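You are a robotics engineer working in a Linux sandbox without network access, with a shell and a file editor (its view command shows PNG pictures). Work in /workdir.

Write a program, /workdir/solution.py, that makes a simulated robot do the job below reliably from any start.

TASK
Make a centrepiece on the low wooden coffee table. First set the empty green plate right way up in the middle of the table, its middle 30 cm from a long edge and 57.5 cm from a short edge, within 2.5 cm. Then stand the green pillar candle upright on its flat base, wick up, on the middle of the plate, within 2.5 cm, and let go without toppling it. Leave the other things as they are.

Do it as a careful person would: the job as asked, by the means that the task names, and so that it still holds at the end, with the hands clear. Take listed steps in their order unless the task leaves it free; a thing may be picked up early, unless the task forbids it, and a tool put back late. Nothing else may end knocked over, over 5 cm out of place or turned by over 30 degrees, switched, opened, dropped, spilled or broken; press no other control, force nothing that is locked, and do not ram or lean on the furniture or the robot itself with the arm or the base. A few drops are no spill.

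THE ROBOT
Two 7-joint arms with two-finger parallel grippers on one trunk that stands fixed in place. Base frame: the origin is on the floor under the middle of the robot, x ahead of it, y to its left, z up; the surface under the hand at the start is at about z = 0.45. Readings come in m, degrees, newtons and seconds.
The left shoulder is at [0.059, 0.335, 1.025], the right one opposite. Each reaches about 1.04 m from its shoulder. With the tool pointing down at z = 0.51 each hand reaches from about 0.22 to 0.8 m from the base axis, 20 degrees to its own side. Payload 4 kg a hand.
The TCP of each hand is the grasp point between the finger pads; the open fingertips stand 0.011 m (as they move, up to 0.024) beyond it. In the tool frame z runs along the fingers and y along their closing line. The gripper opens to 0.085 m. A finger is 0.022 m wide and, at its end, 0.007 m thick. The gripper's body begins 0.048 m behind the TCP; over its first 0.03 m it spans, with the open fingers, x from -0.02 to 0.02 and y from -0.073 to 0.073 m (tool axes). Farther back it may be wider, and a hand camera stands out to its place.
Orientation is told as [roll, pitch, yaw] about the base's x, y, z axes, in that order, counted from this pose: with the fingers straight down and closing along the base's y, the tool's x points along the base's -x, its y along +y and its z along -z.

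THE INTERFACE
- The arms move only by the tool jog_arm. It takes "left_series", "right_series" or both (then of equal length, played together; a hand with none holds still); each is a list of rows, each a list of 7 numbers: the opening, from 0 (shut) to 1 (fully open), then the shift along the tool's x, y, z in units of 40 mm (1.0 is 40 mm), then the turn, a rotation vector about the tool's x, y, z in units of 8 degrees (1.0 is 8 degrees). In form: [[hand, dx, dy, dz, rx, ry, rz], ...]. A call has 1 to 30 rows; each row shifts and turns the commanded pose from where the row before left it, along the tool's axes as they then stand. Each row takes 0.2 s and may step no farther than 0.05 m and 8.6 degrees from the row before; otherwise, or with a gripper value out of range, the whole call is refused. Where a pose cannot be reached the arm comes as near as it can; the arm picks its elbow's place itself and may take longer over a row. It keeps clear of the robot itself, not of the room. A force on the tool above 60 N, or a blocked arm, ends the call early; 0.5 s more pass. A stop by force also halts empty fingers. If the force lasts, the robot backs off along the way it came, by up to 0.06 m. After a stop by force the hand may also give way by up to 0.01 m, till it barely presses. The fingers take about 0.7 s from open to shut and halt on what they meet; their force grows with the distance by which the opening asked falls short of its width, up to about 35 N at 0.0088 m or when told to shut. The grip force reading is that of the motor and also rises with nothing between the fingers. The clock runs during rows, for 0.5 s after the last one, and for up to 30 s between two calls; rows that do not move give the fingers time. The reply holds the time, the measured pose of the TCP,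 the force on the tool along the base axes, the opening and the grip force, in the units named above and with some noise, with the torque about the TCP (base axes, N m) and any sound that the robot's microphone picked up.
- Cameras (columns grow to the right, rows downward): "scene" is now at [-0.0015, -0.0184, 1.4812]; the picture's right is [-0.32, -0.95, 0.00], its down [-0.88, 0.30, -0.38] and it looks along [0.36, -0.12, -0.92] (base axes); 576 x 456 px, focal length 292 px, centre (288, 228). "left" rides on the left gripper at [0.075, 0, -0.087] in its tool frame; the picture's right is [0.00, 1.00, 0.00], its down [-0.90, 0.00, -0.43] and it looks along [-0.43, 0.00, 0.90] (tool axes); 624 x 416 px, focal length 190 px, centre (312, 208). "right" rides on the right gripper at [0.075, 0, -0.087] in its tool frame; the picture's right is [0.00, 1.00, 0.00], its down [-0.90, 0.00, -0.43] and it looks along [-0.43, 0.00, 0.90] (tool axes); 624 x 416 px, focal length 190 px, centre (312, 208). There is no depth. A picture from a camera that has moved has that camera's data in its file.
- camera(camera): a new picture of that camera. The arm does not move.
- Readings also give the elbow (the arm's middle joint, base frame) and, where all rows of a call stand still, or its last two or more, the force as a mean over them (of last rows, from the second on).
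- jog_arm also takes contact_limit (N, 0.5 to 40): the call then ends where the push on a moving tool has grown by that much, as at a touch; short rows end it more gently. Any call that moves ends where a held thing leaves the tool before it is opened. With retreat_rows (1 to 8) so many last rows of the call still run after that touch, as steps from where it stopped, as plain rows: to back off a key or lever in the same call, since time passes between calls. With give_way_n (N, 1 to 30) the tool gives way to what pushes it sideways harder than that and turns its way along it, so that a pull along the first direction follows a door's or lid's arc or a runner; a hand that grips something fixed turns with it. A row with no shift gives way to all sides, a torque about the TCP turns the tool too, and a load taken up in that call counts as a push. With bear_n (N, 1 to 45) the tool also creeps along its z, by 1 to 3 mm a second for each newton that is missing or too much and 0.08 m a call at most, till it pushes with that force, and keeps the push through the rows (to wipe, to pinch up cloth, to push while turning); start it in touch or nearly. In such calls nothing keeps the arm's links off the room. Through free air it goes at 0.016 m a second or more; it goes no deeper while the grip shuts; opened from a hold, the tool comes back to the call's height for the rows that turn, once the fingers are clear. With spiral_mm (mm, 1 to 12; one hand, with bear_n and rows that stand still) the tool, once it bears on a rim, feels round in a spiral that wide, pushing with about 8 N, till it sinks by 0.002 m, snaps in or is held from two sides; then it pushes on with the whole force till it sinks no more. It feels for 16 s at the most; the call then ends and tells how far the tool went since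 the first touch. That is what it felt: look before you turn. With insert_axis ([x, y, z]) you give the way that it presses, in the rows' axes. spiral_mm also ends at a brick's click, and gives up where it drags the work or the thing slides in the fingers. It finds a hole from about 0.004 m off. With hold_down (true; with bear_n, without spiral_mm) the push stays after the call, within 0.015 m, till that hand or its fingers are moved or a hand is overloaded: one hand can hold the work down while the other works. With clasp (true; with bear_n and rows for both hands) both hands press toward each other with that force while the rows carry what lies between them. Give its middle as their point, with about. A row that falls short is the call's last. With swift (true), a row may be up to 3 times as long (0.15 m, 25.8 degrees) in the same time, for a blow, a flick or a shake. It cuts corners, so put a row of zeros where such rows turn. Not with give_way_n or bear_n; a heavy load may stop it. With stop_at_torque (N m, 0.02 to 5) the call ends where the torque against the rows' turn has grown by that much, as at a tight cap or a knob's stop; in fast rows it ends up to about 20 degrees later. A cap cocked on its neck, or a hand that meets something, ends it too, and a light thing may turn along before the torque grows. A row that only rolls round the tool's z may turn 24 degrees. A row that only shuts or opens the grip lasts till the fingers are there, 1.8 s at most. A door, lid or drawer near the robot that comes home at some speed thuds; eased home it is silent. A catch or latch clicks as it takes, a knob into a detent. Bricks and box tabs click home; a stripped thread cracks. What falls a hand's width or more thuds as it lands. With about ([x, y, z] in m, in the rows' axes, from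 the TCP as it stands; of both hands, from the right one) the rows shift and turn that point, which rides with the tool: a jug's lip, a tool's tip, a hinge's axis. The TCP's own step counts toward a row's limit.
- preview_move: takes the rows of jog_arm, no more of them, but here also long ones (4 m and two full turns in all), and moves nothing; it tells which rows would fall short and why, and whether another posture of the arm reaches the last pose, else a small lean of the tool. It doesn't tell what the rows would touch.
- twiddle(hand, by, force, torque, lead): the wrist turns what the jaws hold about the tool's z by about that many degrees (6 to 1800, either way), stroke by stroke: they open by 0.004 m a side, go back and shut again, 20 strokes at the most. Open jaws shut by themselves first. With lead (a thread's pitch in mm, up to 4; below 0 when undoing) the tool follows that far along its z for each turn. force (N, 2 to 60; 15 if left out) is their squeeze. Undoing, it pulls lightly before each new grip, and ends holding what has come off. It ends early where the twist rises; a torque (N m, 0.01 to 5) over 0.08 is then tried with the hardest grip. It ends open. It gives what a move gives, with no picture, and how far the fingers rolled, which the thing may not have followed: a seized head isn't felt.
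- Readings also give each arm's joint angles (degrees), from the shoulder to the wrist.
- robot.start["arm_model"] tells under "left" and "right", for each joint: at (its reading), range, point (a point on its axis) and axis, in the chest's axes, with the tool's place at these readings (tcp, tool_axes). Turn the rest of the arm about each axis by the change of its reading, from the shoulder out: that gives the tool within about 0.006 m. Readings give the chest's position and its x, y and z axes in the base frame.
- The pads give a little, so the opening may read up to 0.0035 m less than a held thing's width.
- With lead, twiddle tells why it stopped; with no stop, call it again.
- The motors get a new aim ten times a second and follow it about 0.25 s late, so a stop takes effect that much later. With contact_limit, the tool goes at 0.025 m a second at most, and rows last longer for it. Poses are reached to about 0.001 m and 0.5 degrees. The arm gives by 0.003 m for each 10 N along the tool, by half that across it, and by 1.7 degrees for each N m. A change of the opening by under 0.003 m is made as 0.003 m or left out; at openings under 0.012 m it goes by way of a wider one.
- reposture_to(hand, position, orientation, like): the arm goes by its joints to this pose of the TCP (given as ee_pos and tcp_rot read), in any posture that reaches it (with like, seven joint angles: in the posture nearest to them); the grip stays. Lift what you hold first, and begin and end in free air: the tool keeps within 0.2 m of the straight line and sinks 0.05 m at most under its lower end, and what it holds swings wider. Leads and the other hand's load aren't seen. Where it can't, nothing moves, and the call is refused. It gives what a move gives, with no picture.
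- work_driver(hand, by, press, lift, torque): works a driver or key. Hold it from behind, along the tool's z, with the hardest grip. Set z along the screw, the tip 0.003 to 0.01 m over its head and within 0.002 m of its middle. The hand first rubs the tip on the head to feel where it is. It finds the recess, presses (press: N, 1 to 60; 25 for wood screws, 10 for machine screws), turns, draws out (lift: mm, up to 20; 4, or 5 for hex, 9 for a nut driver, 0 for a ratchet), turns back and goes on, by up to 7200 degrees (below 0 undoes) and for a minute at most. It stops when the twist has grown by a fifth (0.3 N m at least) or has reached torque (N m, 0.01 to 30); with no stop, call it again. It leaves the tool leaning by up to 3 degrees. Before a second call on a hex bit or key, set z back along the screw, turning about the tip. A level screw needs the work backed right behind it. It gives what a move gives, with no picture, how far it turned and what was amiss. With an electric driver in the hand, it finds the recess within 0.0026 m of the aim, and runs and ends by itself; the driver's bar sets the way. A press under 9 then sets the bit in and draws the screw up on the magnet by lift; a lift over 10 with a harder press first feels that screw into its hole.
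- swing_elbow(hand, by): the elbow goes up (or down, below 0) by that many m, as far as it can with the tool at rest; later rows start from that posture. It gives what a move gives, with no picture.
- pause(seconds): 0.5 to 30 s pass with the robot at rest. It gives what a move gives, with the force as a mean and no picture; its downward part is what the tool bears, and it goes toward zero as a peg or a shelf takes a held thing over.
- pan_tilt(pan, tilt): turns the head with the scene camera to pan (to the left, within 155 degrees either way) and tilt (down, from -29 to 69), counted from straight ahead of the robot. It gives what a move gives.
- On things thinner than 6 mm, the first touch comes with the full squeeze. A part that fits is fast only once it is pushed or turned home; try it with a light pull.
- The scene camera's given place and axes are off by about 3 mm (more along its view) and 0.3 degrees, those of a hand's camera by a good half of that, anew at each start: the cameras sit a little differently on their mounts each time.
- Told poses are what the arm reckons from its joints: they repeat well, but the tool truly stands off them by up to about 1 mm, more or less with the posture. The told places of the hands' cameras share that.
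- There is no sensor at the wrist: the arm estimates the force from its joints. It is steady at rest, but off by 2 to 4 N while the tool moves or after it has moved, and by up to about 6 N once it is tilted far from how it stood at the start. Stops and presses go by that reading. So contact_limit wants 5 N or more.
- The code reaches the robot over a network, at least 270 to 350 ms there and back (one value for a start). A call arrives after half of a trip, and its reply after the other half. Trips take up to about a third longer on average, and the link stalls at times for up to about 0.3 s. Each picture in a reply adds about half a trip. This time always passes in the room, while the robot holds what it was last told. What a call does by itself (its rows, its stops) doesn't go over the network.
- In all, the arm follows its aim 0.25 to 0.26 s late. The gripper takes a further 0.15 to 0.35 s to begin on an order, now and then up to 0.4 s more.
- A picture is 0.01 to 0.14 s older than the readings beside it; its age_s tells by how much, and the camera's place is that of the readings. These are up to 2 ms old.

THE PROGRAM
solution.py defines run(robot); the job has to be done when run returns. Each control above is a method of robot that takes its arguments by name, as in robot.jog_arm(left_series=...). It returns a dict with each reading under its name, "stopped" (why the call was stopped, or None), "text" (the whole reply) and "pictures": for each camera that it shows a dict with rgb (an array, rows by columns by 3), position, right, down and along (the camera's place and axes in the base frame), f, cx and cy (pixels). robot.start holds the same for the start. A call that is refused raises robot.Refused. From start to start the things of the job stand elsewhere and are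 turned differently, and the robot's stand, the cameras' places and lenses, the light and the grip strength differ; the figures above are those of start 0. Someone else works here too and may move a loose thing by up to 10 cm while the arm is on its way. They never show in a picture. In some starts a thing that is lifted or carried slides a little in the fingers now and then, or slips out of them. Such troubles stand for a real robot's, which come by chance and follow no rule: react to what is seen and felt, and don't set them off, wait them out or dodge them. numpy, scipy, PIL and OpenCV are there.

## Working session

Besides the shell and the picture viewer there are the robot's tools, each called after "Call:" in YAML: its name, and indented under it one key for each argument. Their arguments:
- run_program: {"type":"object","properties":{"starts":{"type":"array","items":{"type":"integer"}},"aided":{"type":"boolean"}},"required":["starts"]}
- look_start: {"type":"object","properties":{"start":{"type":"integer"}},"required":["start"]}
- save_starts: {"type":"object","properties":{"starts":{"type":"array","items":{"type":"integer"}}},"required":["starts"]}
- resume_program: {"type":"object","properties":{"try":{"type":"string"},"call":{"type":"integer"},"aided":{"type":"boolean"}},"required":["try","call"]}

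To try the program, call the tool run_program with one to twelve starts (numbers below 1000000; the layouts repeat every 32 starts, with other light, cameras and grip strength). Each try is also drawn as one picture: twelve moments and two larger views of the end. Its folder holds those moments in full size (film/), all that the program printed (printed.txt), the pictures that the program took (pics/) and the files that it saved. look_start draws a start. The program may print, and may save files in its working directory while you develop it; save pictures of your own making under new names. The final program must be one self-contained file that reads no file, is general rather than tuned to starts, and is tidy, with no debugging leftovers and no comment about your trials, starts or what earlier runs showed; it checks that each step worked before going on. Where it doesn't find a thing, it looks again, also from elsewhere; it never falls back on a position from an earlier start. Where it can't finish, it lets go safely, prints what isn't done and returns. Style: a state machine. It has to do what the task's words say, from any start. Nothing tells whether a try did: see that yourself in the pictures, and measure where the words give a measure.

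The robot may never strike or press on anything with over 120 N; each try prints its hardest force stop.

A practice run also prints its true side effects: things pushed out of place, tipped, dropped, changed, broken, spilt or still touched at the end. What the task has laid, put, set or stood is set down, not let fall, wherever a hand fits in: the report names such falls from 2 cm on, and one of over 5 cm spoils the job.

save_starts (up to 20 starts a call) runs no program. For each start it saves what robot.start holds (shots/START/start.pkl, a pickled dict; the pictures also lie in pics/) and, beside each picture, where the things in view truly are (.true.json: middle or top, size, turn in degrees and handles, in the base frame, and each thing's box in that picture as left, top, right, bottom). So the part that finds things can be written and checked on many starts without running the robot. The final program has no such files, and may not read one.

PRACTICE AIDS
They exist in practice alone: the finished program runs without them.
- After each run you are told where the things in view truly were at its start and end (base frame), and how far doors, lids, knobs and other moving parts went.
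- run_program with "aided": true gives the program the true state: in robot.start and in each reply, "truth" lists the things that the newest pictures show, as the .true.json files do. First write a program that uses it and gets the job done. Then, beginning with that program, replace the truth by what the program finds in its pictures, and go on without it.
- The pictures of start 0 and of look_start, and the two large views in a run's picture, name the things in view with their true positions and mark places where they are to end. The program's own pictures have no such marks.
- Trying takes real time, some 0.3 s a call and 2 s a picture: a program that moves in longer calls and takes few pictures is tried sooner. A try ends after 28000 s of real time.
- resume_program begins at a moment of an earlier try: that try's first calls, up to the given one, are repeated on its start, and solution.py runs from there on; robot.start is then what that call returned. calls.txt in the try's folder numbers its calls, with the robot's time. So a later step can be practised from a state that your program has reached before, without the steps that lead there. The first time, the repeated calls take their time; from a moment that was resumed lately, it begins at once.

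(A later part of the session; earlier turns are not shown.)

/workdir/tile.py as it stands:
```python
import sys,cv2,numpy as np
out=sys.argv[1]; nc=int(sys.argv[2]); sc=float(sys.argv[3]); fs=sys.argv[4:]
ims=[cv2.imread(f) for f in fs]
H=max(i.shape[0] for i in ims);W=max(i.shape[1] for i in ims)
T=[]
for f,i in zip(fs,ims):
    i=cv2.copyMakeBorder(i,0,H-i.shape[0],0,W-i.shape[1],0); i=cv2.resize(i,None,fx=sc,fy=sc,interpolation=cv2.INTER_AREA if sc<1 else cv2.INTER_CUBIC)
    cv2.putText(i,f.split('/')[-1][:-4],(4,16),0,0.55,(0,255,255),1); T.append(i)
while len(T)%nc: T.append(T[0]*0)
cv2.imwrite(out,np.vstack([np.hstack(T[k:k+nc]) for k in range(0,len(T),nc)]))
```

Call:
run_program:
  starts: [38,53,1,7,24,12,17,43,9,20,15,29]
  aided: true

```text
start 38: the program ran to its end; ended at 30 s after 16 calls; force stops 0; side effects: none; picture: runs/015_start38/film.png
truly, at the start (base frame, m): side plate middle [0.658, -0.048, 0.495], turned 93.0 degrees; coffee table top top [0.513, -0.124, 0.45], turned -45.0 degrees; pillar candle middle [0.73, -0.028, 0.482], turned -38.0 degrees
truly, at the end (base frame, m): side plate middle [0.658, -0.048, 0.495], turned 93.0 degrees; coffee table top top [0.513, -0.124, 0.45], turned -45.0 degrees; pillar candle middle [0.73, -0.028, 0.482], turned -38.0 degrees; lever nutcracker lever middle [0.212, -0.395, 0.62], turned to 0.0 degrees (shut 0.0, open 75.0)
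truly, parts that move: lever nutcracker lever turns from 0 (shut) to 75 (open) degrees: 0 at the start, 0 to 0 on the way, 0 at the end
time_s: 20.3
left_ee_pos: [0.5105, 0.2186, 0.8796]
left_tcp_rot: [11.5, 16.0, 138.7]
left_contact_force: [0.7, 0.9, -0.6]
left_torque: [-0.13, 0.3, -0.01]
left_finger_gap: 0.0853
left_grip_force: 0.1
left_joint angles: [-13.5, 31.2, -21.0, 104.9, -12.5, 40.6, 47.9]
left_elbow: [0.2691, 0.3859, 1.3859]
right_ee_pos: [0.6635, -0.2936, 0.9387]
right_tcp_rot: [-1.0, -27.8, 135.1]
right_contact_force: [-1.3, -4.0, -1.5]
right_torque: [0.62, 0.06, -0.08]
right_finger_gap: 0.0853
right_grip_force: 0.0
right_joint angles: [-6.3, 69.2, -4.9, 14.1, -15.9, 116.6, -46.1]
right_elbow: [0.4502, -0.3781, 1.175]
right hand out of reach, approached as far as the arm can: row 5 (row 5: joint 6 at its end (1 is at the shoulder); short by 0.022 m and 1.0 degrees)
left joints allow a turn about the tool's z of: [200.0, -260.0]
right joints allow a turn about the tool's z of: [130.0, -220.0]
chest position: [0.0001, -0.0002, 1.0247]
chest axes: [[1.0, 0.0, 0.0], [0.0, 1.0, 0.0], [0.0, 0.0, 1.0]]
head pan, tilt: [-12.0, 63.0]
28.0 [[-52.1, 42.5, -27.2, 95.6, -19.1, 54.9, 82.5], [-19.5, 33.4, -1.6, 88.3, -17.1, 75.5, -18.7]]

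start 53: the program ran to its end; ended at 20 s after 13 calls; force stops 0; side effects: none; picture: runs/015_start53/film.png
truly, at the start (base frame, m): side plate middle [0.707, -0.101, 0.461], turned 108.0 degrees; coffee table top top [0.825, 0.05, 0.45], turned 90.0 degrees; pillar candle middle [0.698, 0.11, 0.483], turned 89.0 degrees; food can middle [0.571, 0.13, 0.504], turned 90.0 degrees
truly, at the end (base frame, m): side plate middle [0.707, -0.101, 0.461], turned 108.0 degrees; coffee table top top [0.825, 0.05, 0.45], turned 90.0 degrees; pillar candle middle [0.698, 0.11, 0.483], turned 89.0 degrees
truly, parts that move: television remote channel key slides from 0 (shut) to 3 (open) mm: -0 at the start, -0 to -0 on the way, -0 at the end
18.8 [[-54.9, 53.6, -41.5, 80.6, -1.6, 59.4, 120.2], [-58.6, 59.2, -49.5, 78.7, 2.3, 62.1, 117.5]]

start 1: the program ran to its end; ended at 31 s after 16 calls; force stops 0; side effects: none; picture: runs/015_start1/film.png
truly, at the start (base frame, m): side plate middle [0.59, -0.224, 0.461], turned -44.0 degrees; coffee table top top [0.548, -0.159, 0.45], turned -45.0 degrees; pillar candle middle [0.616, -0.191, 0.496], turned -46.0 degrees; lever nutcracker lever middle [0.247, -0.431, 0.62], turned to 0.0 degrees (shut 0.0, open 75.0)
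truly, at the end (base frame, m): side plate middle [0.59, -0.224, 0.461], turned -44.0 degrees; coffee table top top [0.548, -0.159, 0.45], turned -45.0 degrees; pillar candle middle [0.616, -0.191, 0.496], turned -46.0 degrees; lever nutcracker lever middle [0.247, -0.431, 0.62], turned to 0.0 degrees (shut 0.0, open 75.0)
truly, parts that move: lever nutcracker lever turns from 0 (shut) to 75 (open) degrees: 0 at the start, 0 to 0 on the way, 0 at the end
time_s: 19.4
left_ee_pos: [0.5154, 0.2128, 0.8766]
left_tcp_rot: [11.8, 20.2, 139.6]
left_contact_force: [-0.2, -1.0, -3.2]
left_torque: [0.0, -0.04, -0.02]
left_finger_gap: 0.0852
left_grip_force: 0.1
left_joint angles: [-16.9, 31.6, -24.0, 107.8, -16.2, 35.1, 52.2]
left_elbow: [0.267, 0.3989, 1.3851]
right_ee_pos: [0.6749, -0.2903, 0.9323]
right_tcp_rot: [0.0, -24.7, 135.0]
right_contact_force: [1.1, 2.9, 1.5]
right_torque: [-0.62, 0.18, 0.16]
right_finger_gap: 0.0852
right_grip_force: 0.1
right_joint angles: [-3.9, 71.1, 6.1, 9.1, -23.6, 118.0, -46.0]
right_elbow: [0.4569, -0.362, 1.16]
right hand out of reach, approached as far as the arm can: row 5 (row 5: joint 6 at its end (1 is at the shoulder); short by 0.011 m and 1.0 degrees)
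left joints allow a turn about the tool's z of: [200.0, -270.0]
right joints allow a turn about the tool's z of: [130.0, -220.0]
chest position: [0.0001, -0.0001, 1.0246]
chest axes: [[1.0, 0.0, 0.0], [0.0, 1.0, 0.0], [0.0, 0.0, 1.0]]
head pan, tilt: [-14.3, 61.3]
28.8 [[-54.4, 43.8, -29.3, 96.6, -20.7, 53.3, 84.6], [-14.8, 31.7, 3.9, 91.2, -18.9, 71.2, -16.8]]

start 7: the program ran to its end; ended at 27 s after 15 calls; force stops 0; side effects: none; picture: runs/015_start7/film.png
truly, at the start (base frame, m): side plate middle [0.554, 0.11, 0.461], turned 156.0 degrees; coffee table top top [0.7, -0.175, 0.45], turned 0.0 degrees; pillar candle middle [0.76, 0.089, 0.483], turned -1.0 degrees
truly, at the end (base frame, m): side plate middle [0.554, 0.11, 0.461], turned 156.0 degrees; coffee table top top [0.7, -0.175, 0.45], turned 0.0 degrees; pillar candle middle [0.76, 0.089, 0.483], turned -1.0 degrees; lever nutcracker lever middle [0.679, -0.58, 0.62], turned to 0.0 degrees (shut 0.0, open 75.0)
truly, parts that move: lever nutcracker lever turns from 0 (shut) to 75 (open) degrees: 0 at the start, 0 to 0 on the way, 0 at the end
25.4 [[-38.2, 30.4, -12.8, 107.0, -30.0, 47.2, 45.4], [-34.4, 27.1, -14.3, 110.0, -15.6, 36.7, 32.9]]

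start 24: the program ran to its end; ended at 29 s after 15 calls; force stops 0; side effects: none; picture: runs/015_start24/film.png
truly, at the start (base frame, m): side plate middle [0.769, 0.201, 0.461], turned -115.0 degrees; coffee table top top [0.548, -0.159, 0.45], turned -45.0 degrees; pillar candle middle [0.754, -0.033, 0.483], turned -46.0 degrees
truly, at the end (base frame, m): side plate middle [0.769, 0.201, 0.461], turned -115.0 degrees; coffee table top top [0.548, -0.159, 0.45], turned -45.0 degrees; pillar candle middle [0.754, -0.033, 0.483], turned -46.0 degrees; lever nutcracker lever middle [0.247, -0.431, 0.62], turned to 0.0 degrees (shut 0.0, open 75.0)
truly, parts that move: lever nutcracker lever turns from 0 (shut) to 75 (open) degrees: 0 at the start, 0 to 0 on the way, 0 at the end
time_s: 18.6
left_ee_pos: [0.514, 0.2128, 0.8761]
left_tcp_rot: [11.7, 20.1, 139.4]
left_contact_force: [-0.9, 1.0, 0.1]
left_torque: [-0.33, -0.1, 0.06]
left_finger_gap: 0.0851
left_grip_force: 0.0
left_joint angles: [-17.0, 31.5, -24.3, 108.0, -15.8, 35.1, 51.9]
left_elbow: [0.2671, 0.399, 1.3849]
right_ee_pos: [0.6748, -0.2902, 0.9326]
right_tcp_rot: [-0.5, -24.6, 135.1]
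right_contact_force: [1.0, -0.1, 1.1]
right_torque: [-0.21, 0.16, -0.09]
right_finger_gap: 0.0851
right_grip_force: 0.0
right_joint angles: [-4.0, 69.8, 5.0, 12.1, -22.5, 116.1, -45.3]
right_elbow: [0.454, -0.3628, 1.1701]
right hand out of reach, approached as far as the arm can: row 5 (row 5: joint 6 at its end (1 is at the shoulder); short by 0.011 m and 1.0 degrees)
left joints allow a turn about the tool's z of: [200.0, -270.0]
right joints allow a turn about the tool's z of: [130.0, -220.0]
chest position: [-0.0001, -0.0001, 1.0249]
chest axes: [[1.0, 0.0, 0.0], [0.0, 1.0, 0.0001], [0.0, -0.0001, 1.0]]
head pan, tilt: [-14.5, 61.5]
27.2 [[-54.2, 43.8, -29.4, 96.4, -20.4, 53.4, 83.9], [-16.2, 31.8, 1.5, 91.1, -17.4, 70.9, -18.5]]

start 12: the program ran to its end; ended at 29 s after 15 calls; force stops 0; side effects: none; picture: runs/015_start12/film.png
truly, at the start (base frame, m): side plate middle [0.572, -0.154, 0.461], turned -170.0 degrees; coffee table top top [0.513, -0.124, 0.45], turned -45.0 degrees; pillar candle middle [0.612, -0.126, 0.497], turned -49.0 degrees
truly, at the end (base frame, m): side plate middle [0.572, -0.154, 0.461], turned -170.0 degrees; coffee table top top [0.513, -0.124, 0.45], turned -45.0 degrees; pillar candle middle [0.612, -0.126, 0.497], turned -49.0 degrees; lever nutcracker lever middle [0.212, -0.395, 0.62], turned to 0.0 degrees (shut 0.0, open 75.0)
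truly, parts that move: lever nutcracker lever turns from 0 (shut) to 75 (open) degrees: 0 at the start, 0 to 0 on the way, 0 at the end
time_s: 18.8
left_ee_pos: [0.5105, 0.2185, 0.8783]
left_tcp_rot: [11.5, 16.2, 138.8]
left_contact_force: [0.5, -0.6, 0.0]
left_torque: [-0.15, 0.08, -0.01]
left_finger_gap: 0.0853
left_grip_force: 0.0
left_joint angles: [-14.0, 31.3, -21.6, 105.2, -12.4, 40.1, 47.8]
left_elbow: [0.2691, 0.3879, 1.385]
right_ee_pos: [0.6638, -0.2926, 0.9377]
right_tcp_rot: [-0.9, -27.9, 135.5]
right_contact_force: [-1.5, -2.0, -0.2]
right_torque: [0.26, -0.12, -0.25]
right_finger_gap: 0.0853
right_grip_force: 0.1
right_joint angles: [-7.7, 71.0, -24.3, 11.8, 1.7, 117.4, -48.7]
right_elbow: [0.4528, -0.3891, 1.164]
right hand out of reach, approached as far as the arm can: row 5 (row 5: joint 6 at its end (1 is at the shoulder); short by 0.023 m and 1.0 degrees)
left joints allow a turn about the tool's z of: [200.0, -260.0]
right joints allow a turn about the tool's z of: [130.0, -220.0]
chest position: [0.0001, 0.0, 1.0248]
chest axes: [[1.0, 0.0, 0.0], [0.0, 1.0, 0.0], [0.0, 0.0, 1.0]]
head pan, tilt: [-11.0, 62.9]
27.4 [[-52.2, 43.1, -27.6, 95.1, -18.7, 55.4, 82.1], [-35.4, 37.0, -28.6, 87.2, -2.6, 73.1, -32.5]]

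start 17: the program ran to its end; ended at 30 s after 15 calls; force stops 0; side effects: none; picture: runs/015_start17/film.png
truly, at the start (base frame, m): side plate middle [0.371, -0.082, 0.461], turned -87.0 degrees; coffee table top top [0.513, -0.124, 0.45], turned -45.0 degrees; pillar candle middle [0.649, -0.071, 0.483], turned -46.0 degrees
truly, at the end (base frame, m): side plate middle [0.371, -0.082, 0.461], turned -87.0 degrees; coffee table top top [0.513, -0.124, 0.45], turned -45.0 degrees; pillar candle middle [0.649, -0.071, 0.483], turned -46.0 degrees; lever nutcracker lever middle [0.212, -0.395, 0.62], turned to 0.0 degrees (shut 0.0, open 75.0)
truly, parts that move: lever nutcracker lever turns from 0 (shut) to 75 (open) degrees: 0 at the start, 0 to 0 on the way, 0 at the end
time_s: 19.1
left_ee_pos: [0.5102, 0.2183, 0.8778]
left_tcp_rot: [11.3, 16.1, 138.8]
left_contact_force: [0.4, -0.6, 0.8]
left_torque: [0.12, 0.18, -0.12]
left_finger_gap: 0.0851
left_grip_force: 0.1
left_joint angles: [-13.4, 31.2, -20.9, 105.4, -12.6, 39.9, 48.0]
left_elbow: [0.2691, 0.3861, 1.386]
right_ee_pos: [0.6623, -0.2926, 0.9378]
right_tcp_rot: [-0.9, -28.3, 135.3]
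right_contact_force: [1.3, -0.1, 1.7]
right_torque: [-0.06, -0.04, 0.07]
right_finger_gap: 0.0851
right_grip_force: 0.1
right_joint angles: [-7.9, 71.1, -25.2, 12.1, 2.3, 117.4, -48.9]
right_elbow: [0.452, -0.3909, 1.1641]
right hand out of reach, approached as far as the arm can: row 5 (row 5: joint 6 at its end (1 is at the shoulder); short by 0.023 m and 1.0 degrees)
left joints allow a turn about the tool's z of: [200.0, -260.0]
right joints allow a turn about the tool's z of: [130.0, -220.0]
chest position: [0.0001, -0.0, 1.0249]
chest axes: [[1.0, 0.0, 0.0], [0.0, 1.0, 0.0], [0.0, 0.0, 1.0]]
head pan, tilt: [-10.9, 63.7]
27.7 [[-52.1, 42.8, -27.1, 95.4, -19.1, 55.1, 82.8], [-35.6, 37.1, -29.2, 87.2, -2.4, 73.2, -32.4]]

start 43: the program ran to its end; ended at 22 s after 13 calls; force stops 0; side effects: none; picture: runs/015_start43/film.png
truly, at the start (base frame, m): side plate middle [0.726, -0.091, 0.461], turned 73.0 degrees; coffee table top top [0.775, 0.1, 0.45], turned 90.0 degrees; pillar candle middle [0.577, 0.065, 0.483], turned 89.0 degrees
truly, at the end (base frame, m): side plate middle [0.726, -0.091, 0.461], turned 73.0 degrees; coffee table top top [0.775, 0.1, 0.45], turned 90.0 degrees; pillar candle middle [0.577, 0.065, 0.483], turned 89.0 degrees
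20.7 [[-53.3, 51.4, -39.3, 81.4, -0.7, 59.0, 117.8], [-56.5, 59.1, -44.8, 77.1, -3.4, 65.3, 120.8]]

start 9: the program ran to its end; ended at 30 s after 16 calls; force stops 0; side effects: none; picture: runs/015_start9/film.png
truly, at the start (base frame, m): side plate middle [0.64, 0.025, 0.461], turned -27.0 degrees; coffee table top top [0.513, -0.124, 0.45], turned -45.0 degrees; pillar candle middle [0.785, -0.005, 0.483], turned -23.0 degrees
truly, at the end (base frame, m): side plate middle [0.64, 0.025, 0.461], turned -27.0 degrees; coffee table top top [0.513, -0.124, 0.45], turned -45.0 degrees; pillar candle middle [0.785, -0.005, 0.483], turned -23.0 degrees; lever nutcracker lever middle [0.212, -0.395, 0.62], turned to 0.0 degrees (shut 0.0, open 75.0)
truly, parts that move: lever nutcracker lever turns from 0 (shut) to 75 (open) degrees: 0 at the start, 0 to 0 on the way, 0 at the end
time_s: 20.9
left_ee_pos: [0.5101, 0.2177, 0.8788]
left_tcp_rot: [11.5, 16.2, 138.8]
left_contact_force: [1.3, 2.9, -1.6]
left_torque: [-0.52, 0.14, -0.19]
left_finger_gap: 0.0851
left_grip_force: 0.1
left_joint angles: [-14.3, 31.4, -22.3, 105.2, -11.7, 40.1, 47.2]
left_elbow: [0.2689, 0.389, 1.385]
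right_ee_pos: [0.6638, -0.2925, 0.9391]
right_tcp_rot: [-0.8, -27.7, 135.3]
right_contact_force: [-0.2, -1.0, -0.4]
right_torque: [0.01, -0.07, -0.07]
right_finger_gap: 0.0851
right_grip_force: 0.0
right_joint angles: [-7.5, 71.0, -24.4, 11.5, 2.0, 117.6, -48.8]
right_elbow: [0.4531, -0.3881, 1.164]
right hand out of reach, approached as far as the arm can: row 5 (row 5: joint 6 at its end (1 is at the shoulder); short by 0.022 m and 1.0 degrees)
left joints allow a turn about the tool's z of: [200.0, -260.0]
right joints allow a turn about the tool's z of: [130.0, -220.0]
chest position: [-0.0, 0.0001, 1.025]
chest axes: [[1.0, 0.0, 0.0001], [0.0, 1.0, 0.0], [-0.0001, 0.0, 1.0]]
head pan, tilt: [-11.5, 62.9]
28.3 [[-51.7, 42.7, -26.9, 95.4, -19.2, 55.2, 82.7], [-35.7, 36.9, -28.7, 87.1, -2.8, 73.5, -32.0]]

start 20: the program ran to its end; ended at 28 s after 15 calls; force stops 0; side effects: none; picture: runs/015_start20/film.png
truly, at the start (base frame, m): side plate middle [0.433, -0.034, 0.461], turned -45.0 degrees; coffee table top top [0.477, -0.159, 0.45], turned -45.0 degrees; pillar candle middle [0.533, -0.187, 0.483], turned -46.0 degrees
truly, at the end (base frame, m): side plate middle [0.433, -0.034, 0.461], turned -45.0 degrees; coffee table top top [0.477, -0.159, 0.45], turned -45.0 degrees; pillar candle middle [0.533, -0.187, 0.483], turned -46.0 degrees; lever nutcracker lever middle [0.176, -0.431, 0.62], turned to 0.0 degrees (shut 0.0, open 75.0)
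truly, parts that move: lever nutcracker lever turns from 0 (shut) to 75 (open) degrees: 0 at the start, 0 to 0 on the way, 0 at the end
time_s: 17.9
left_ee_pos: [0.5079, 0.2162, 0.8802]
left_tcp_rot: [13.4, 16.2, 139.2]
left_contact_force: [0.2, 0.2, 0.9]
left_torque: [0.01, 0.18, -0.2]
left_finger_gap: 0.0851
left_grip_force: 0.1
left_joint angles: [-15.0, 31.8, -22.3, 104.6, -13.4, 41.7, 48.6]
left_elbow: [0.271, 0.3919, 1.3839]
right_ee_pos: [0.6557, -0.2968, 0.9384]
right_tcp_rot: [1.4, -27.6, 134.3]
right_contact_force: [-1.2, -0.6, 0.1]
right_torque: [-0.05, -0.21, -0.13]
right_finger_gap: 0.0851
right_grip_force: 0.1
right_joint angles: [-6.3, 68.9, -8.5, 15.0, -11.0, 117.2, -46.9]
right_elbow: [0.449, -0.3789, 1.1771]
right hand out of reach, approached as far as the arm can: row 5 (row 5: joint 6 at its end (1 is at the shoulder); short by 0.029 m and 2.0 degrees)
left joints allow a turn about the tool's z of: [200.0, -260.0]
right joints allow a turn about the tool's z of: [130.0, -220.0]
chest position: [-0.0, 0.0, 1.0249]
chest axes: [[1.0, 0.0, 0.0], [0.0, 1.0, 0.0], [0.0, 0.0, 1.0]]
head pan, tilt: [-17.3, 64.1]
26.2 [[-51.6, 43.3, -27.0, 94.2, -18.6, 57.5, 80.9], [-21.9, 34.7, -7.2, 86.3, -12.8, 76.3, -23.4]]

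start 15: the program ran to its end; ended at 29 s after 15 calls; force stops 0; side effects: none; picture: runs/015_start15/film.png
truly, at the start (base frame, m): side plate middle [0.498, 0.067, 0.461], turned 42.0 degrees; coffee table top top [0.65, -0.125, 0.45], turned 0.0 degrees; pillar candle middle [0.71, 0.015, 0.483], turned -1.0 degrees; lever nutcracker lever middle [0.629, -0.53, 0.62], turned to 0.0 degrees (shut 0.0, open 75.0)
truly, at the end (base frame, m): side plate middle [0.498, 0.067, 0.461], turned 42.0 degrees; coffee table top top [0.65, -0.125, 0.45], turned 0.0 degrees; pillar candle middle [0.71, 0.015, 0.483], turned -1.0 degrees; lever nutcracker lever middle [0.629, -0.53, 0.62], turned to 0.0 degrees (shut 0.0, open 75.0)
truly, parts that move: lever nutcracker lever turns from 0 (shut) to 75 (open) degrees: 0 at the start, 0 to 0 on the way, 0 at the end
27.5 [[-36.6, 30.6, -11.9, 104.2, -24.5, 51.1, 40.5], [-31.2, 27.2, -10.0, 106.9, -16.4, 44.0, 33.1]]

start 29: the program ran to its end; ended at 28 s after 16 calls; force stops 0; side effects: none; picture: runs/015_start29/film.png
truly, at the start (base frame, m): side plate middle [0.557, -0.181, 0.461], turned 96.0 degrees; coffee table top top [0.477, -0.159, 0.45], turned -45.0 degrees; pillar candle middle [0.596, -0.14, 0.498], turned -48.0 degrees
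truly, at the end (base frame, m): side plate middle [0.557, -0.181, 0.461], turned 96.0 degrees; coffee table top top [0.477, -0.159, 0.45], turned -45.0 degrees; pillar candle middle [0.596, -0.14, 0.498], turned -48.0 degrees; lever nutcracker lever middle [0.176, -0.431, 0.62], turned to 0.0 degrees (shut 0.0, open 75.0)
truly, parts that move: lever nutcracker lever turns from 0 (shut) to 75 (open) degrees: 0 at the start, 0 to 0 on the way, 0 at the end
time_s: 18.8
left_ee_pos: [0.5079, 0.2159, 0.8789]
left_tcp_rot: [13.6, 15.8, 139.4]
left_contact_force: [2.2, 0.4, 1.1]
left_torque: [-0.2, 0.22, -0.28]
left_finger_gap: 0.0852
left_grip_force: 0.0
left_joint angles: [-14.6, 32.0, -21.9, 104.3, -13.4, 42.0, 48.4]
left_elbow: [0.2728, 0.3909, 1.3831]
right_ee_pos: [0.6564, -0.2978, 0.9392]
right_tcp_rot: [1.4, -27.7, 134.2]
right_contact_force: [-0.4, 0.5, -1.0]
right_torque: [-0.2, 0.06, 0.03]
right_finger_gap: 0.0852
right_grip_force: 0.0
right_joint angles: [-6.3, 69.4, -7.8, 13.8, -11.8, 118.0, -47.0]
right_elbow: [0.4509, -0.378, 1.1738]
right hand out of reach, approached as far as the arm can: row 5 (row 5: joint 6 at its end (1 is at the shoulder); short by 0.029 m and 2.0 degrees)
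left joints allow a turn about the tool's z of: [200.0, -260.0]
right joints allow a turn about the tool's z of: [130.0, -220.0]
chest position: [0.0, 0.0, 1.025]
chest axes: [[1.0, 0.0, 0.0], [0.0, 1.0, 0.0], [0.0, 0.0, 1.0]]
head pan, tilt: [-15.7, 64.3]
26.1 [[-51.7, 43.2, -27.0, 94.5, -18.9, 57.2, 81.5], [-21.6, 34.4, -6.3, 86.8, -13.5, 76.3, -22.5]]
```

```bash
cd /workdir; python3 tile.py v/t.png 4 0.7 $(ls runs/015_start38/pics/*.png | grep -v '000_' | tail -7) $(ls runs/015_start53/pics/*.png | grep -v '000_' | tail -5)
```

```text
(no output)
```

View /workdir/v/t.png

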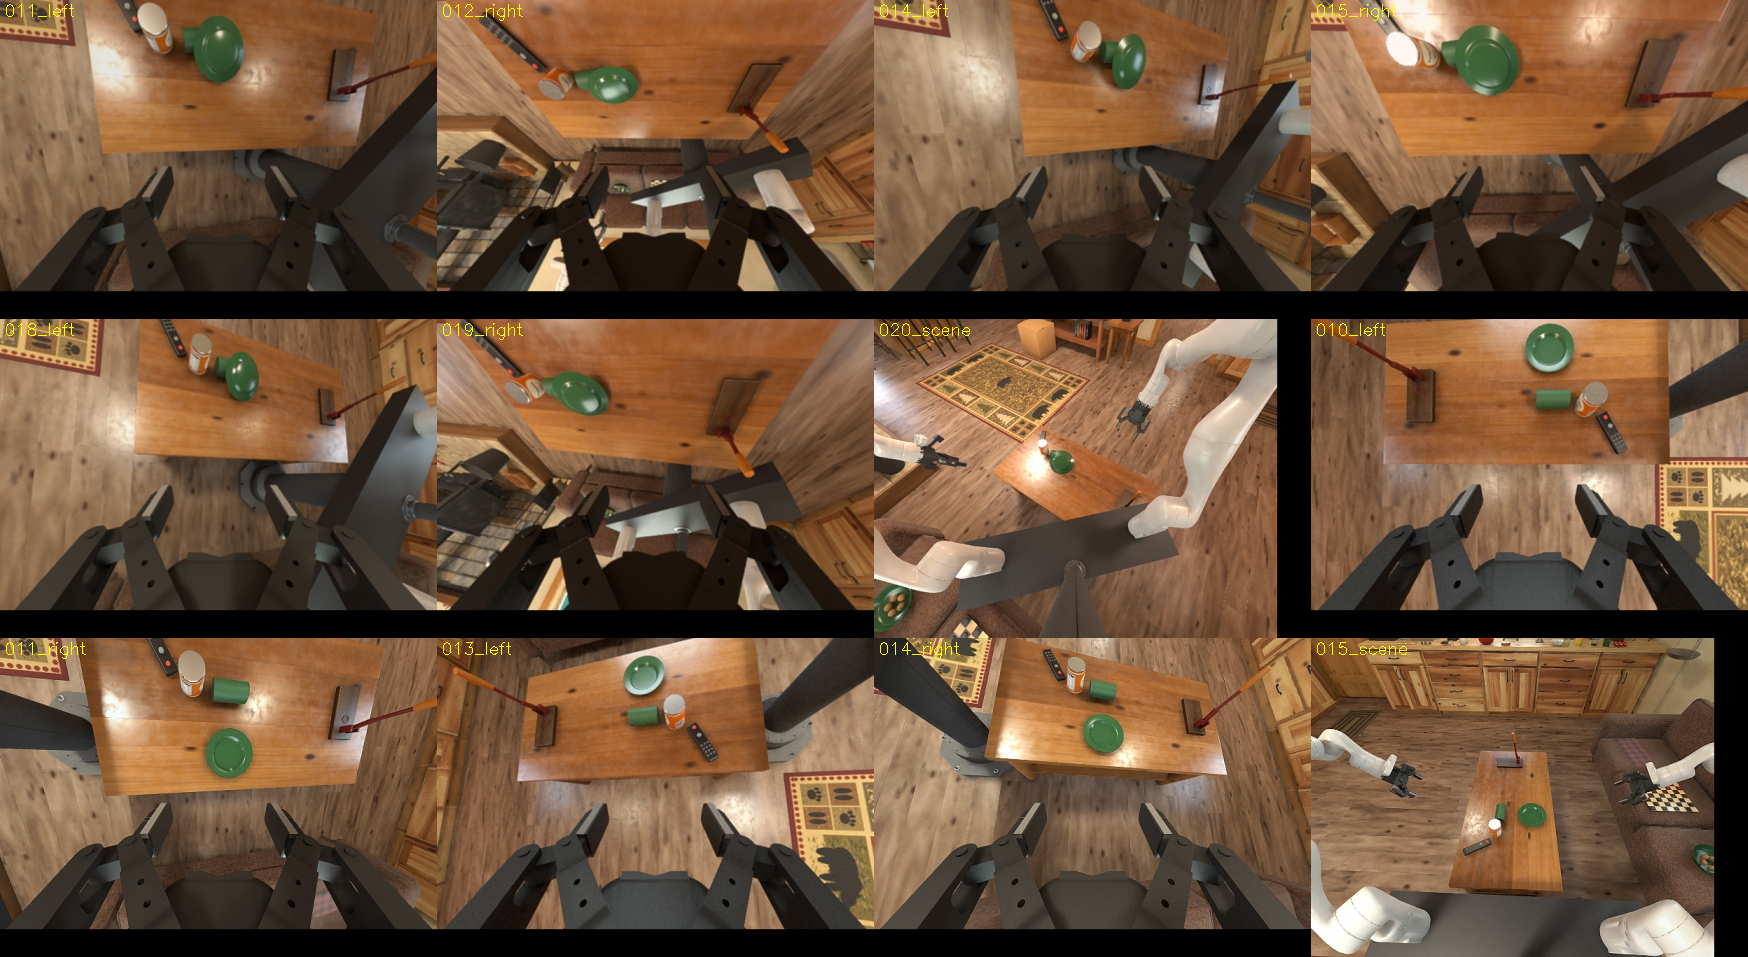

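```bash
cd /workdir; ls; wc -l parts/*.py *.py; nproc; free -g
```

```text
__pycache__
an.py
collect.py
crop.py
kin.py
mos.py
ortho.py
parts
pics
runs
shots
solution.py
start0
summ.py
tile.py
v
xlib.py
zoom.py
  266 parts/p1_base.py
  116 parts/p2_rig.py
   15 an.py
   31 collect.py
    7 crop.py
   32 kin.py
    9 mos.py
   14 ortho.py
  413 solution.py
    9 summ.py
   10 tile.py
   63 xlib.py
   15 zoom.py
 1000 total
2
               total        used        free      shared  buff/cache   available
Mem:               3           0           3           0           0           3
Swap:              0           0           0
```

```bash
cd /workdir; cat parts/p1_base.py
```

```text
"""Make a centrepiece: the green plate in the middle of the coffee table, the candle upright on it.

A state machine surveys the table, decides what is still to be done, does one
pick-and-place and surveys again, until the pictures show the finished job.
Lengths are metres in the base frame; poses are 4 x 4 matrices.
"""
import enum
import itertools
from dataclasses import dataclass, replace

import cv2
import numpy as np
from scipy import ndimage
from scipy.spatial.transform import Rotation

HANDS = ("left", "right")
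UP = np.array([0.0, 0.0, 1.0])
TOOL_DOWN = np.diag([-1.0, 1.0, -1.0])
FULL_GAP = 0.085
CAMERA_IN_TOOL = np.array([0.075, 0.0, -0.087])

TABLE_Z = 0.45
TABLE_HALF = np.array([0.575, 0.30])
PLATE_RADIUS, PLATE_HEIGHT, PLATE_FOOT, PLATE_FLOOR = 0.095, 0.022, 0.058, 0.005
CANDLE_RADIUS, CANDLE_HEIGHT, WICK_LENGTH = 0.033, 0.12, 0.010
TOLERANCE = 0.025


# ---------------------------------------------------------------- geometry

def norm(v):
    return np.linalg.norm(v, axis=-1)


def dot(a, b):
    return np.sum(a * b, axis=-1)


def unit(v):
    return v / np.maximum(norm(v), 1e-12)[..., None]


def heading(degrees):
    """The level unit vector at this angle from the base's x."""
    angle = np.radians(degrees)
    return np.stack([np.cos(angle), np.sin(angle), np.zeros_like(angle)], axis=-1)


def turn(axis, degrees):
    return Rotation.from_rotvec(np.asarray(axis, float) * degrees, degrees=True).as_matrix()


def turn_between(a, b):
    """The smallest rotation that takes the unit vector a to b."""
    return Rotation.align_vectors([b], [a])[0].as_matrix()


def axes_about(z, x=None):
    """Right-handed axes with this z, and an x as near to the given one as can be."""
    if x is None:
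        x = np.where(np.abs(z[..., 2:]) < 0.8, UP, [1.0, 0.0, 0.0])
    x = unit(x - z * dot(x, z)[..., None])
    return np.stack([x, np.cross(z, x), z], axis=-1)


def make_pose(position, axes):
    shape = np.broadcast_shapes(np.shape(position)[:-1], np.shape(axes)[:-2])
    pose = np.zeros(shape + (4, 4))
    pose[..., :3, :3], pose[..., :3, 3], pose[..., 3, 3] = axes, position, 1.0
    return pose


def shifted(pose, by):
    return make_pose(pose[..., :3, 3] + by, pose[..., :3, :3])


def placed(pose, points):
    """Points given in the axes of a pose, or of many poses, in the base frame."""
    return points @ np.swapaxes(pose[..., :3, :3], -1, -2) + pose[..., None, :3, 3]


def pose_step(a, b):
    """The shift, and the turn as a rotation vector in degrees, from pose a to b in a's axes."""
    step = np.linalg.inv(a) @ b
    return step[:3, 3], Rotation.from_matrix(step[:3, :3]).as_rotvec(degrees=True)


def poses_between(a, b, count):
    """So many even steps from pose a (left out) to pose b."""
    shift, rotation = pose_step(a, b)
    share = np.linspace(0, 1, count + 1)[1:, None]
    return a @ make_pose(share * shift, Rotation.from_rotvec(share * rotation, degrees=True).as_matrix())


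def box_distance(points, half):
    over = np.abs(points) - half
    return norm(np.maximum(over, 0)) + np.minimum(over.max(axis=-1), 0)


def segment_distance(points, a, b):
    a, b = np.asarray(a), np.asarray(b)
    share = np.clip(dot(points - a, b - a) / dot(b - a, b - a), 0, 1)
    return norm(points - a - share[..., None] * (b - a))


@dataclass(frozen=True)
class Table:
    middle: np.ndarray
    angle: float

    @property
    def axes(self):
        return turn(UP, self.angle)

    def point(self, along, across):
        return self.middle + np.multiply.outer(along, self.axes[:, 0]) + np.multiply.outer(across, self.axes[:, 1])

    def beyond_edge(self, points):
        """How far points lie outside the top, seen from above; below zero on it."""
        return box_distance(((points - self.middle) @ self.axes)[..., :2], TABLE_HALF)


@dataclass(frozen=True)
class Thing:
    """A body of revolution; its axis runs from its base to its top."""
    centre: np.ndarray
    axis: np.ndarray

    @property
    def tilt(self):
        return np.degrees(np.arccos(np.clip(self.axis[2], -1, 1)))

    def moved(self, pose):
        return replace(self, centre=placed(pose, self.centre)[0], axis=pose[:3, :3] @ self.axis)

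    def flipped(self):
        return replace(self, axis=-self.axis)

    def section(self, points):
        """Points as (distance from the axis, height above the centre along it)."""
        height = (points - self.centre) @ self.axis
        return np.stack([norm(points - self.centre - height[..., None] * self.axis), height], axis=-1)

    def ring(self, radius, height, count):
        spokes = heading(np.arange(count) * 360.0 / count) @ axes_about(self.axis).T
        return self.centre + height * self.axis + radius * spokes

    def surface(self, spacing=0.03):
        return np.vstack([self.ring(r, h, int(2 * np.pi * r / spacing) + 1) for r, h in self.RINGS])


class Plate(Thing):
    NAME = "plate"
    BASE, TOP = (PLATE_FOOT, -PLATE_HEIGHT / 2), (PLATE_RADIUS, PLATE_HEIGHT / 2 - 0.001)
    PROFILE = ((0.0, -0.0085), (0.055, -0.0085), (0.066, 0.003), (0.093, 0.009))
    RINGS = (BASE, TOP, (0.075, 0.005), (0.045, -0.008), (0.02, -0.008))

    def distance(self, points):
        section = self.section(points)
        return np.min([segment_distance(section, a, b) for a, b in itertools.pairwise(self.PROFILE)], axis=0) - 0.002

    def flipped(self):
        """The plate the other way up with its rim in the same place."""
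        return Plate(self.centre + 2 * self.TOP[1] * self.axis, -self.axis)


class Candle(Thing):
    NAME = "candle"
    BASE, TOP = (CANDLE_RADIUS, -CANDLE_HEIGHT / 2), (CANDLE_RADIUS, CANDLE_HEIGHT / 2)
    RINGS = (BASE, TOP, (CANDLE_RADIUS, -0.02), (CANDLE_RADIUS, 0.02), (0.0, BASE[1]), (0.0, TOP[1]))

    def distance(self, points):
        return box_distance(self.section(points), self.TOP)


# ---------------------------------------------------------------- the robot's shape and joints

def fingertip_reach(gap):
    return 0.0243 - 0.0133 * (gap / FULL_GAP) ** 3


def hand_balls(gap):
    """Balls that fill a hand with this opening: centres in the tool's axes, and radii."""
    tip = fingertip_reach(gap)
    ankle = np.array([gap / 2 + 0.018, tip - 0.048])
    knee = np.array([0.0515 + 0.13 * gap, -0.066 - 0.25 * gap])
    balls = []
    for x, y in itertools.product((-1, 1), repeat=2):
        balls += [(x * 0.0065, y * (gap / 2 + 0.0055), tip - back, 0.0055) for back in (0.007, 0.019, 0.031)]
        balls += [(x * 0.008, y * out, z, 0.011) for out, z in (ankle, (ankle + knee) / 2, knee)]
    balls += [(0, y, -0.068, 0.02) for y in (-0.016, 0.016)]
    balls += [(0, 0, z, 0.042) for z in (-0.102, -0.135, -0.17, -0.21, -0.25)]
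    balls += [(0.082, 0, -0.098, 0.02), (0.055, 0, -0.113, 0.011), (-0.04, 0, -0.1, 0.025)]
    balls += [(0.058, y, -0.152, 0.025) for y in (-0.024, 0.0, 0.024)]
    balls = np.array(balls)
    return balls[:, :3], balls[:, 3]


def trunk_distance(points):
    """Distance from the shoulder beam, the column under it, the neck and the shoulders."""
    beam = box_distance(points - [0.028, 0.0, 0.685], [0.118, 0.46, 0.06])
    column = segment_distance(points, [0, 0, 0], [0, 0, 0.62]) - 0.12
    neck = segment_distance(points, [-0.04, 0, 0.7], [-0.04, 0, 1.5]) - 0.07
    folded = np.concatenate([points[..., :1], np.abs(points[..., 1:2]), points[..., 2:]], axis=-1)
    shoulders = segment_distance(folded, [0.06, 0.33, 0.75], [0.06, 0.33, 1.03]) - 0.06
    return np.min([beam, column, neck, shoulders], axis=0)


class Arm:
    """Kinematics of one arm, for many sets of joint angles (radians) at once."""
    LINK_RADII = np.array([0.06, 0.06, 0.065, 0.055, 0.055, 0.055, 0.055])
    TOOL_TO_WRIST = 0.31

    def __init__(self, model, chest):
        self.zero = np.radians(model["at"])
        self.limits = np.radians(model["range"])
        self.points = placed(chest, np.array(model["point"]))
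        self.axes = unit(np.array(model["axis"]) @ chest[:3, :3].T)
        tool_axes = Rotation.from_matrix(np.array(model["tool_axes"]).T).as_matrix()
        self.tool = chest @ make_pose(np.array(model["tcp"]), tool_axes)
        self.cross = np.array([np.cross(np.eye(3), axis) for axis in self.axes])
        self.shoulder = self.points[1]

    def forward(self, joints):
        """The tool's poses, and a point on and the direction of every joint's axis."""
        change = (joints - self.zero)[..., None, None]
        turns = np.eye(3) + np.sin(change) * self.cross + (1 - np.cos(change)) * (self.cross @ self.cross)
        reaches = np.diff(np.vstack([self.points, self.tool[:3, 3]]), axis=0)
        points, axes = np.empty(joints.shape + (3,)), np.empty(joints.shape + (3,))
        at, rotation = self.points[0], np.eye(3)
        for j in range(7):
            points[..., j, :], axes[..., j, :] = at, rotation @ self.axes[j]
            rotation = rotation @ turns[..., j, :, :]
            at = at + rotation @ reaches[j]
        return make_pose(at, rotation @ self.tool[:3, :3]), points, axes

    def solve(self, joints, goals, rounds):
        """Moves the joints to the goals by least change, as the robot does; also gives the miss."""
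        lever = 0.3
        for _ in range(rounds):
            tool, points, axes = self.forward(joints)
            twist = np.cross(tool[:, :3, :3], goals[..., :3, :3], axis=-2).sum(axis=-1) / 2
            error = np.hstack([goals[..., :3, 3] - tool[:, :3, 3], lever * twist])
            rates = np.concatenate([np.cross(axes, tool[:, None, :3, 3] - points), lever * axes], axis=2)
            damped = rates.transpose(0, 2, 1) @ rates + 1e-4 * np.eye(6)
            step = (rates @ np.linalg.solve(damped, error[..., None]))[..., 0]
            joints = joints + step / np.maximum(1, np.abs(step).max(axis=1, keepdims=True) / 0.5)
        return joints, norm((tool - goals)[..., :3, :].reshape(-1, 12) * np.tile([lever] * 3 + [1], 3))

    def link_balls(self, points):
        """Centres of the balls that fill the upper arm and the forearm (radii: LINK_RADII)."""
        shoulder, elbow, wrist = points[..., 1, :], points[..., 3, :], points[..., 5, :]
        return np.stack([shoulder + share * (elbow - shoulder) for share in (0.55, 0.78, 1.0)]
                        + [elbow + share * (wrist - elbow) for share in (0.25, 0.5, 0.75, 1.0)], axis=-2)

    def balls(self, joints, gap):
        """Centres and radii of the balls that fill the arm and its hand."""
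        tool, points, _ = self.forward(joints)
        centres, radii = hand_balls(gap)
        return (np.concatenate([self.link_balls(points), placed(tool, centres)], axis=-2),
                np.concatenate([self.LINK_RADII, radii]))

    def freedom(self, joints):
        """Degrees left before a joint is at its end, or the wrist folded against the forearm."""
        room = np.degrees(np.minimum(joints - self.limits[:, 0], self.limits[:, 1] - joints))
        return (room - [0, 0, 0, 0, 0, 10, 0]).min(axis=-1)
```

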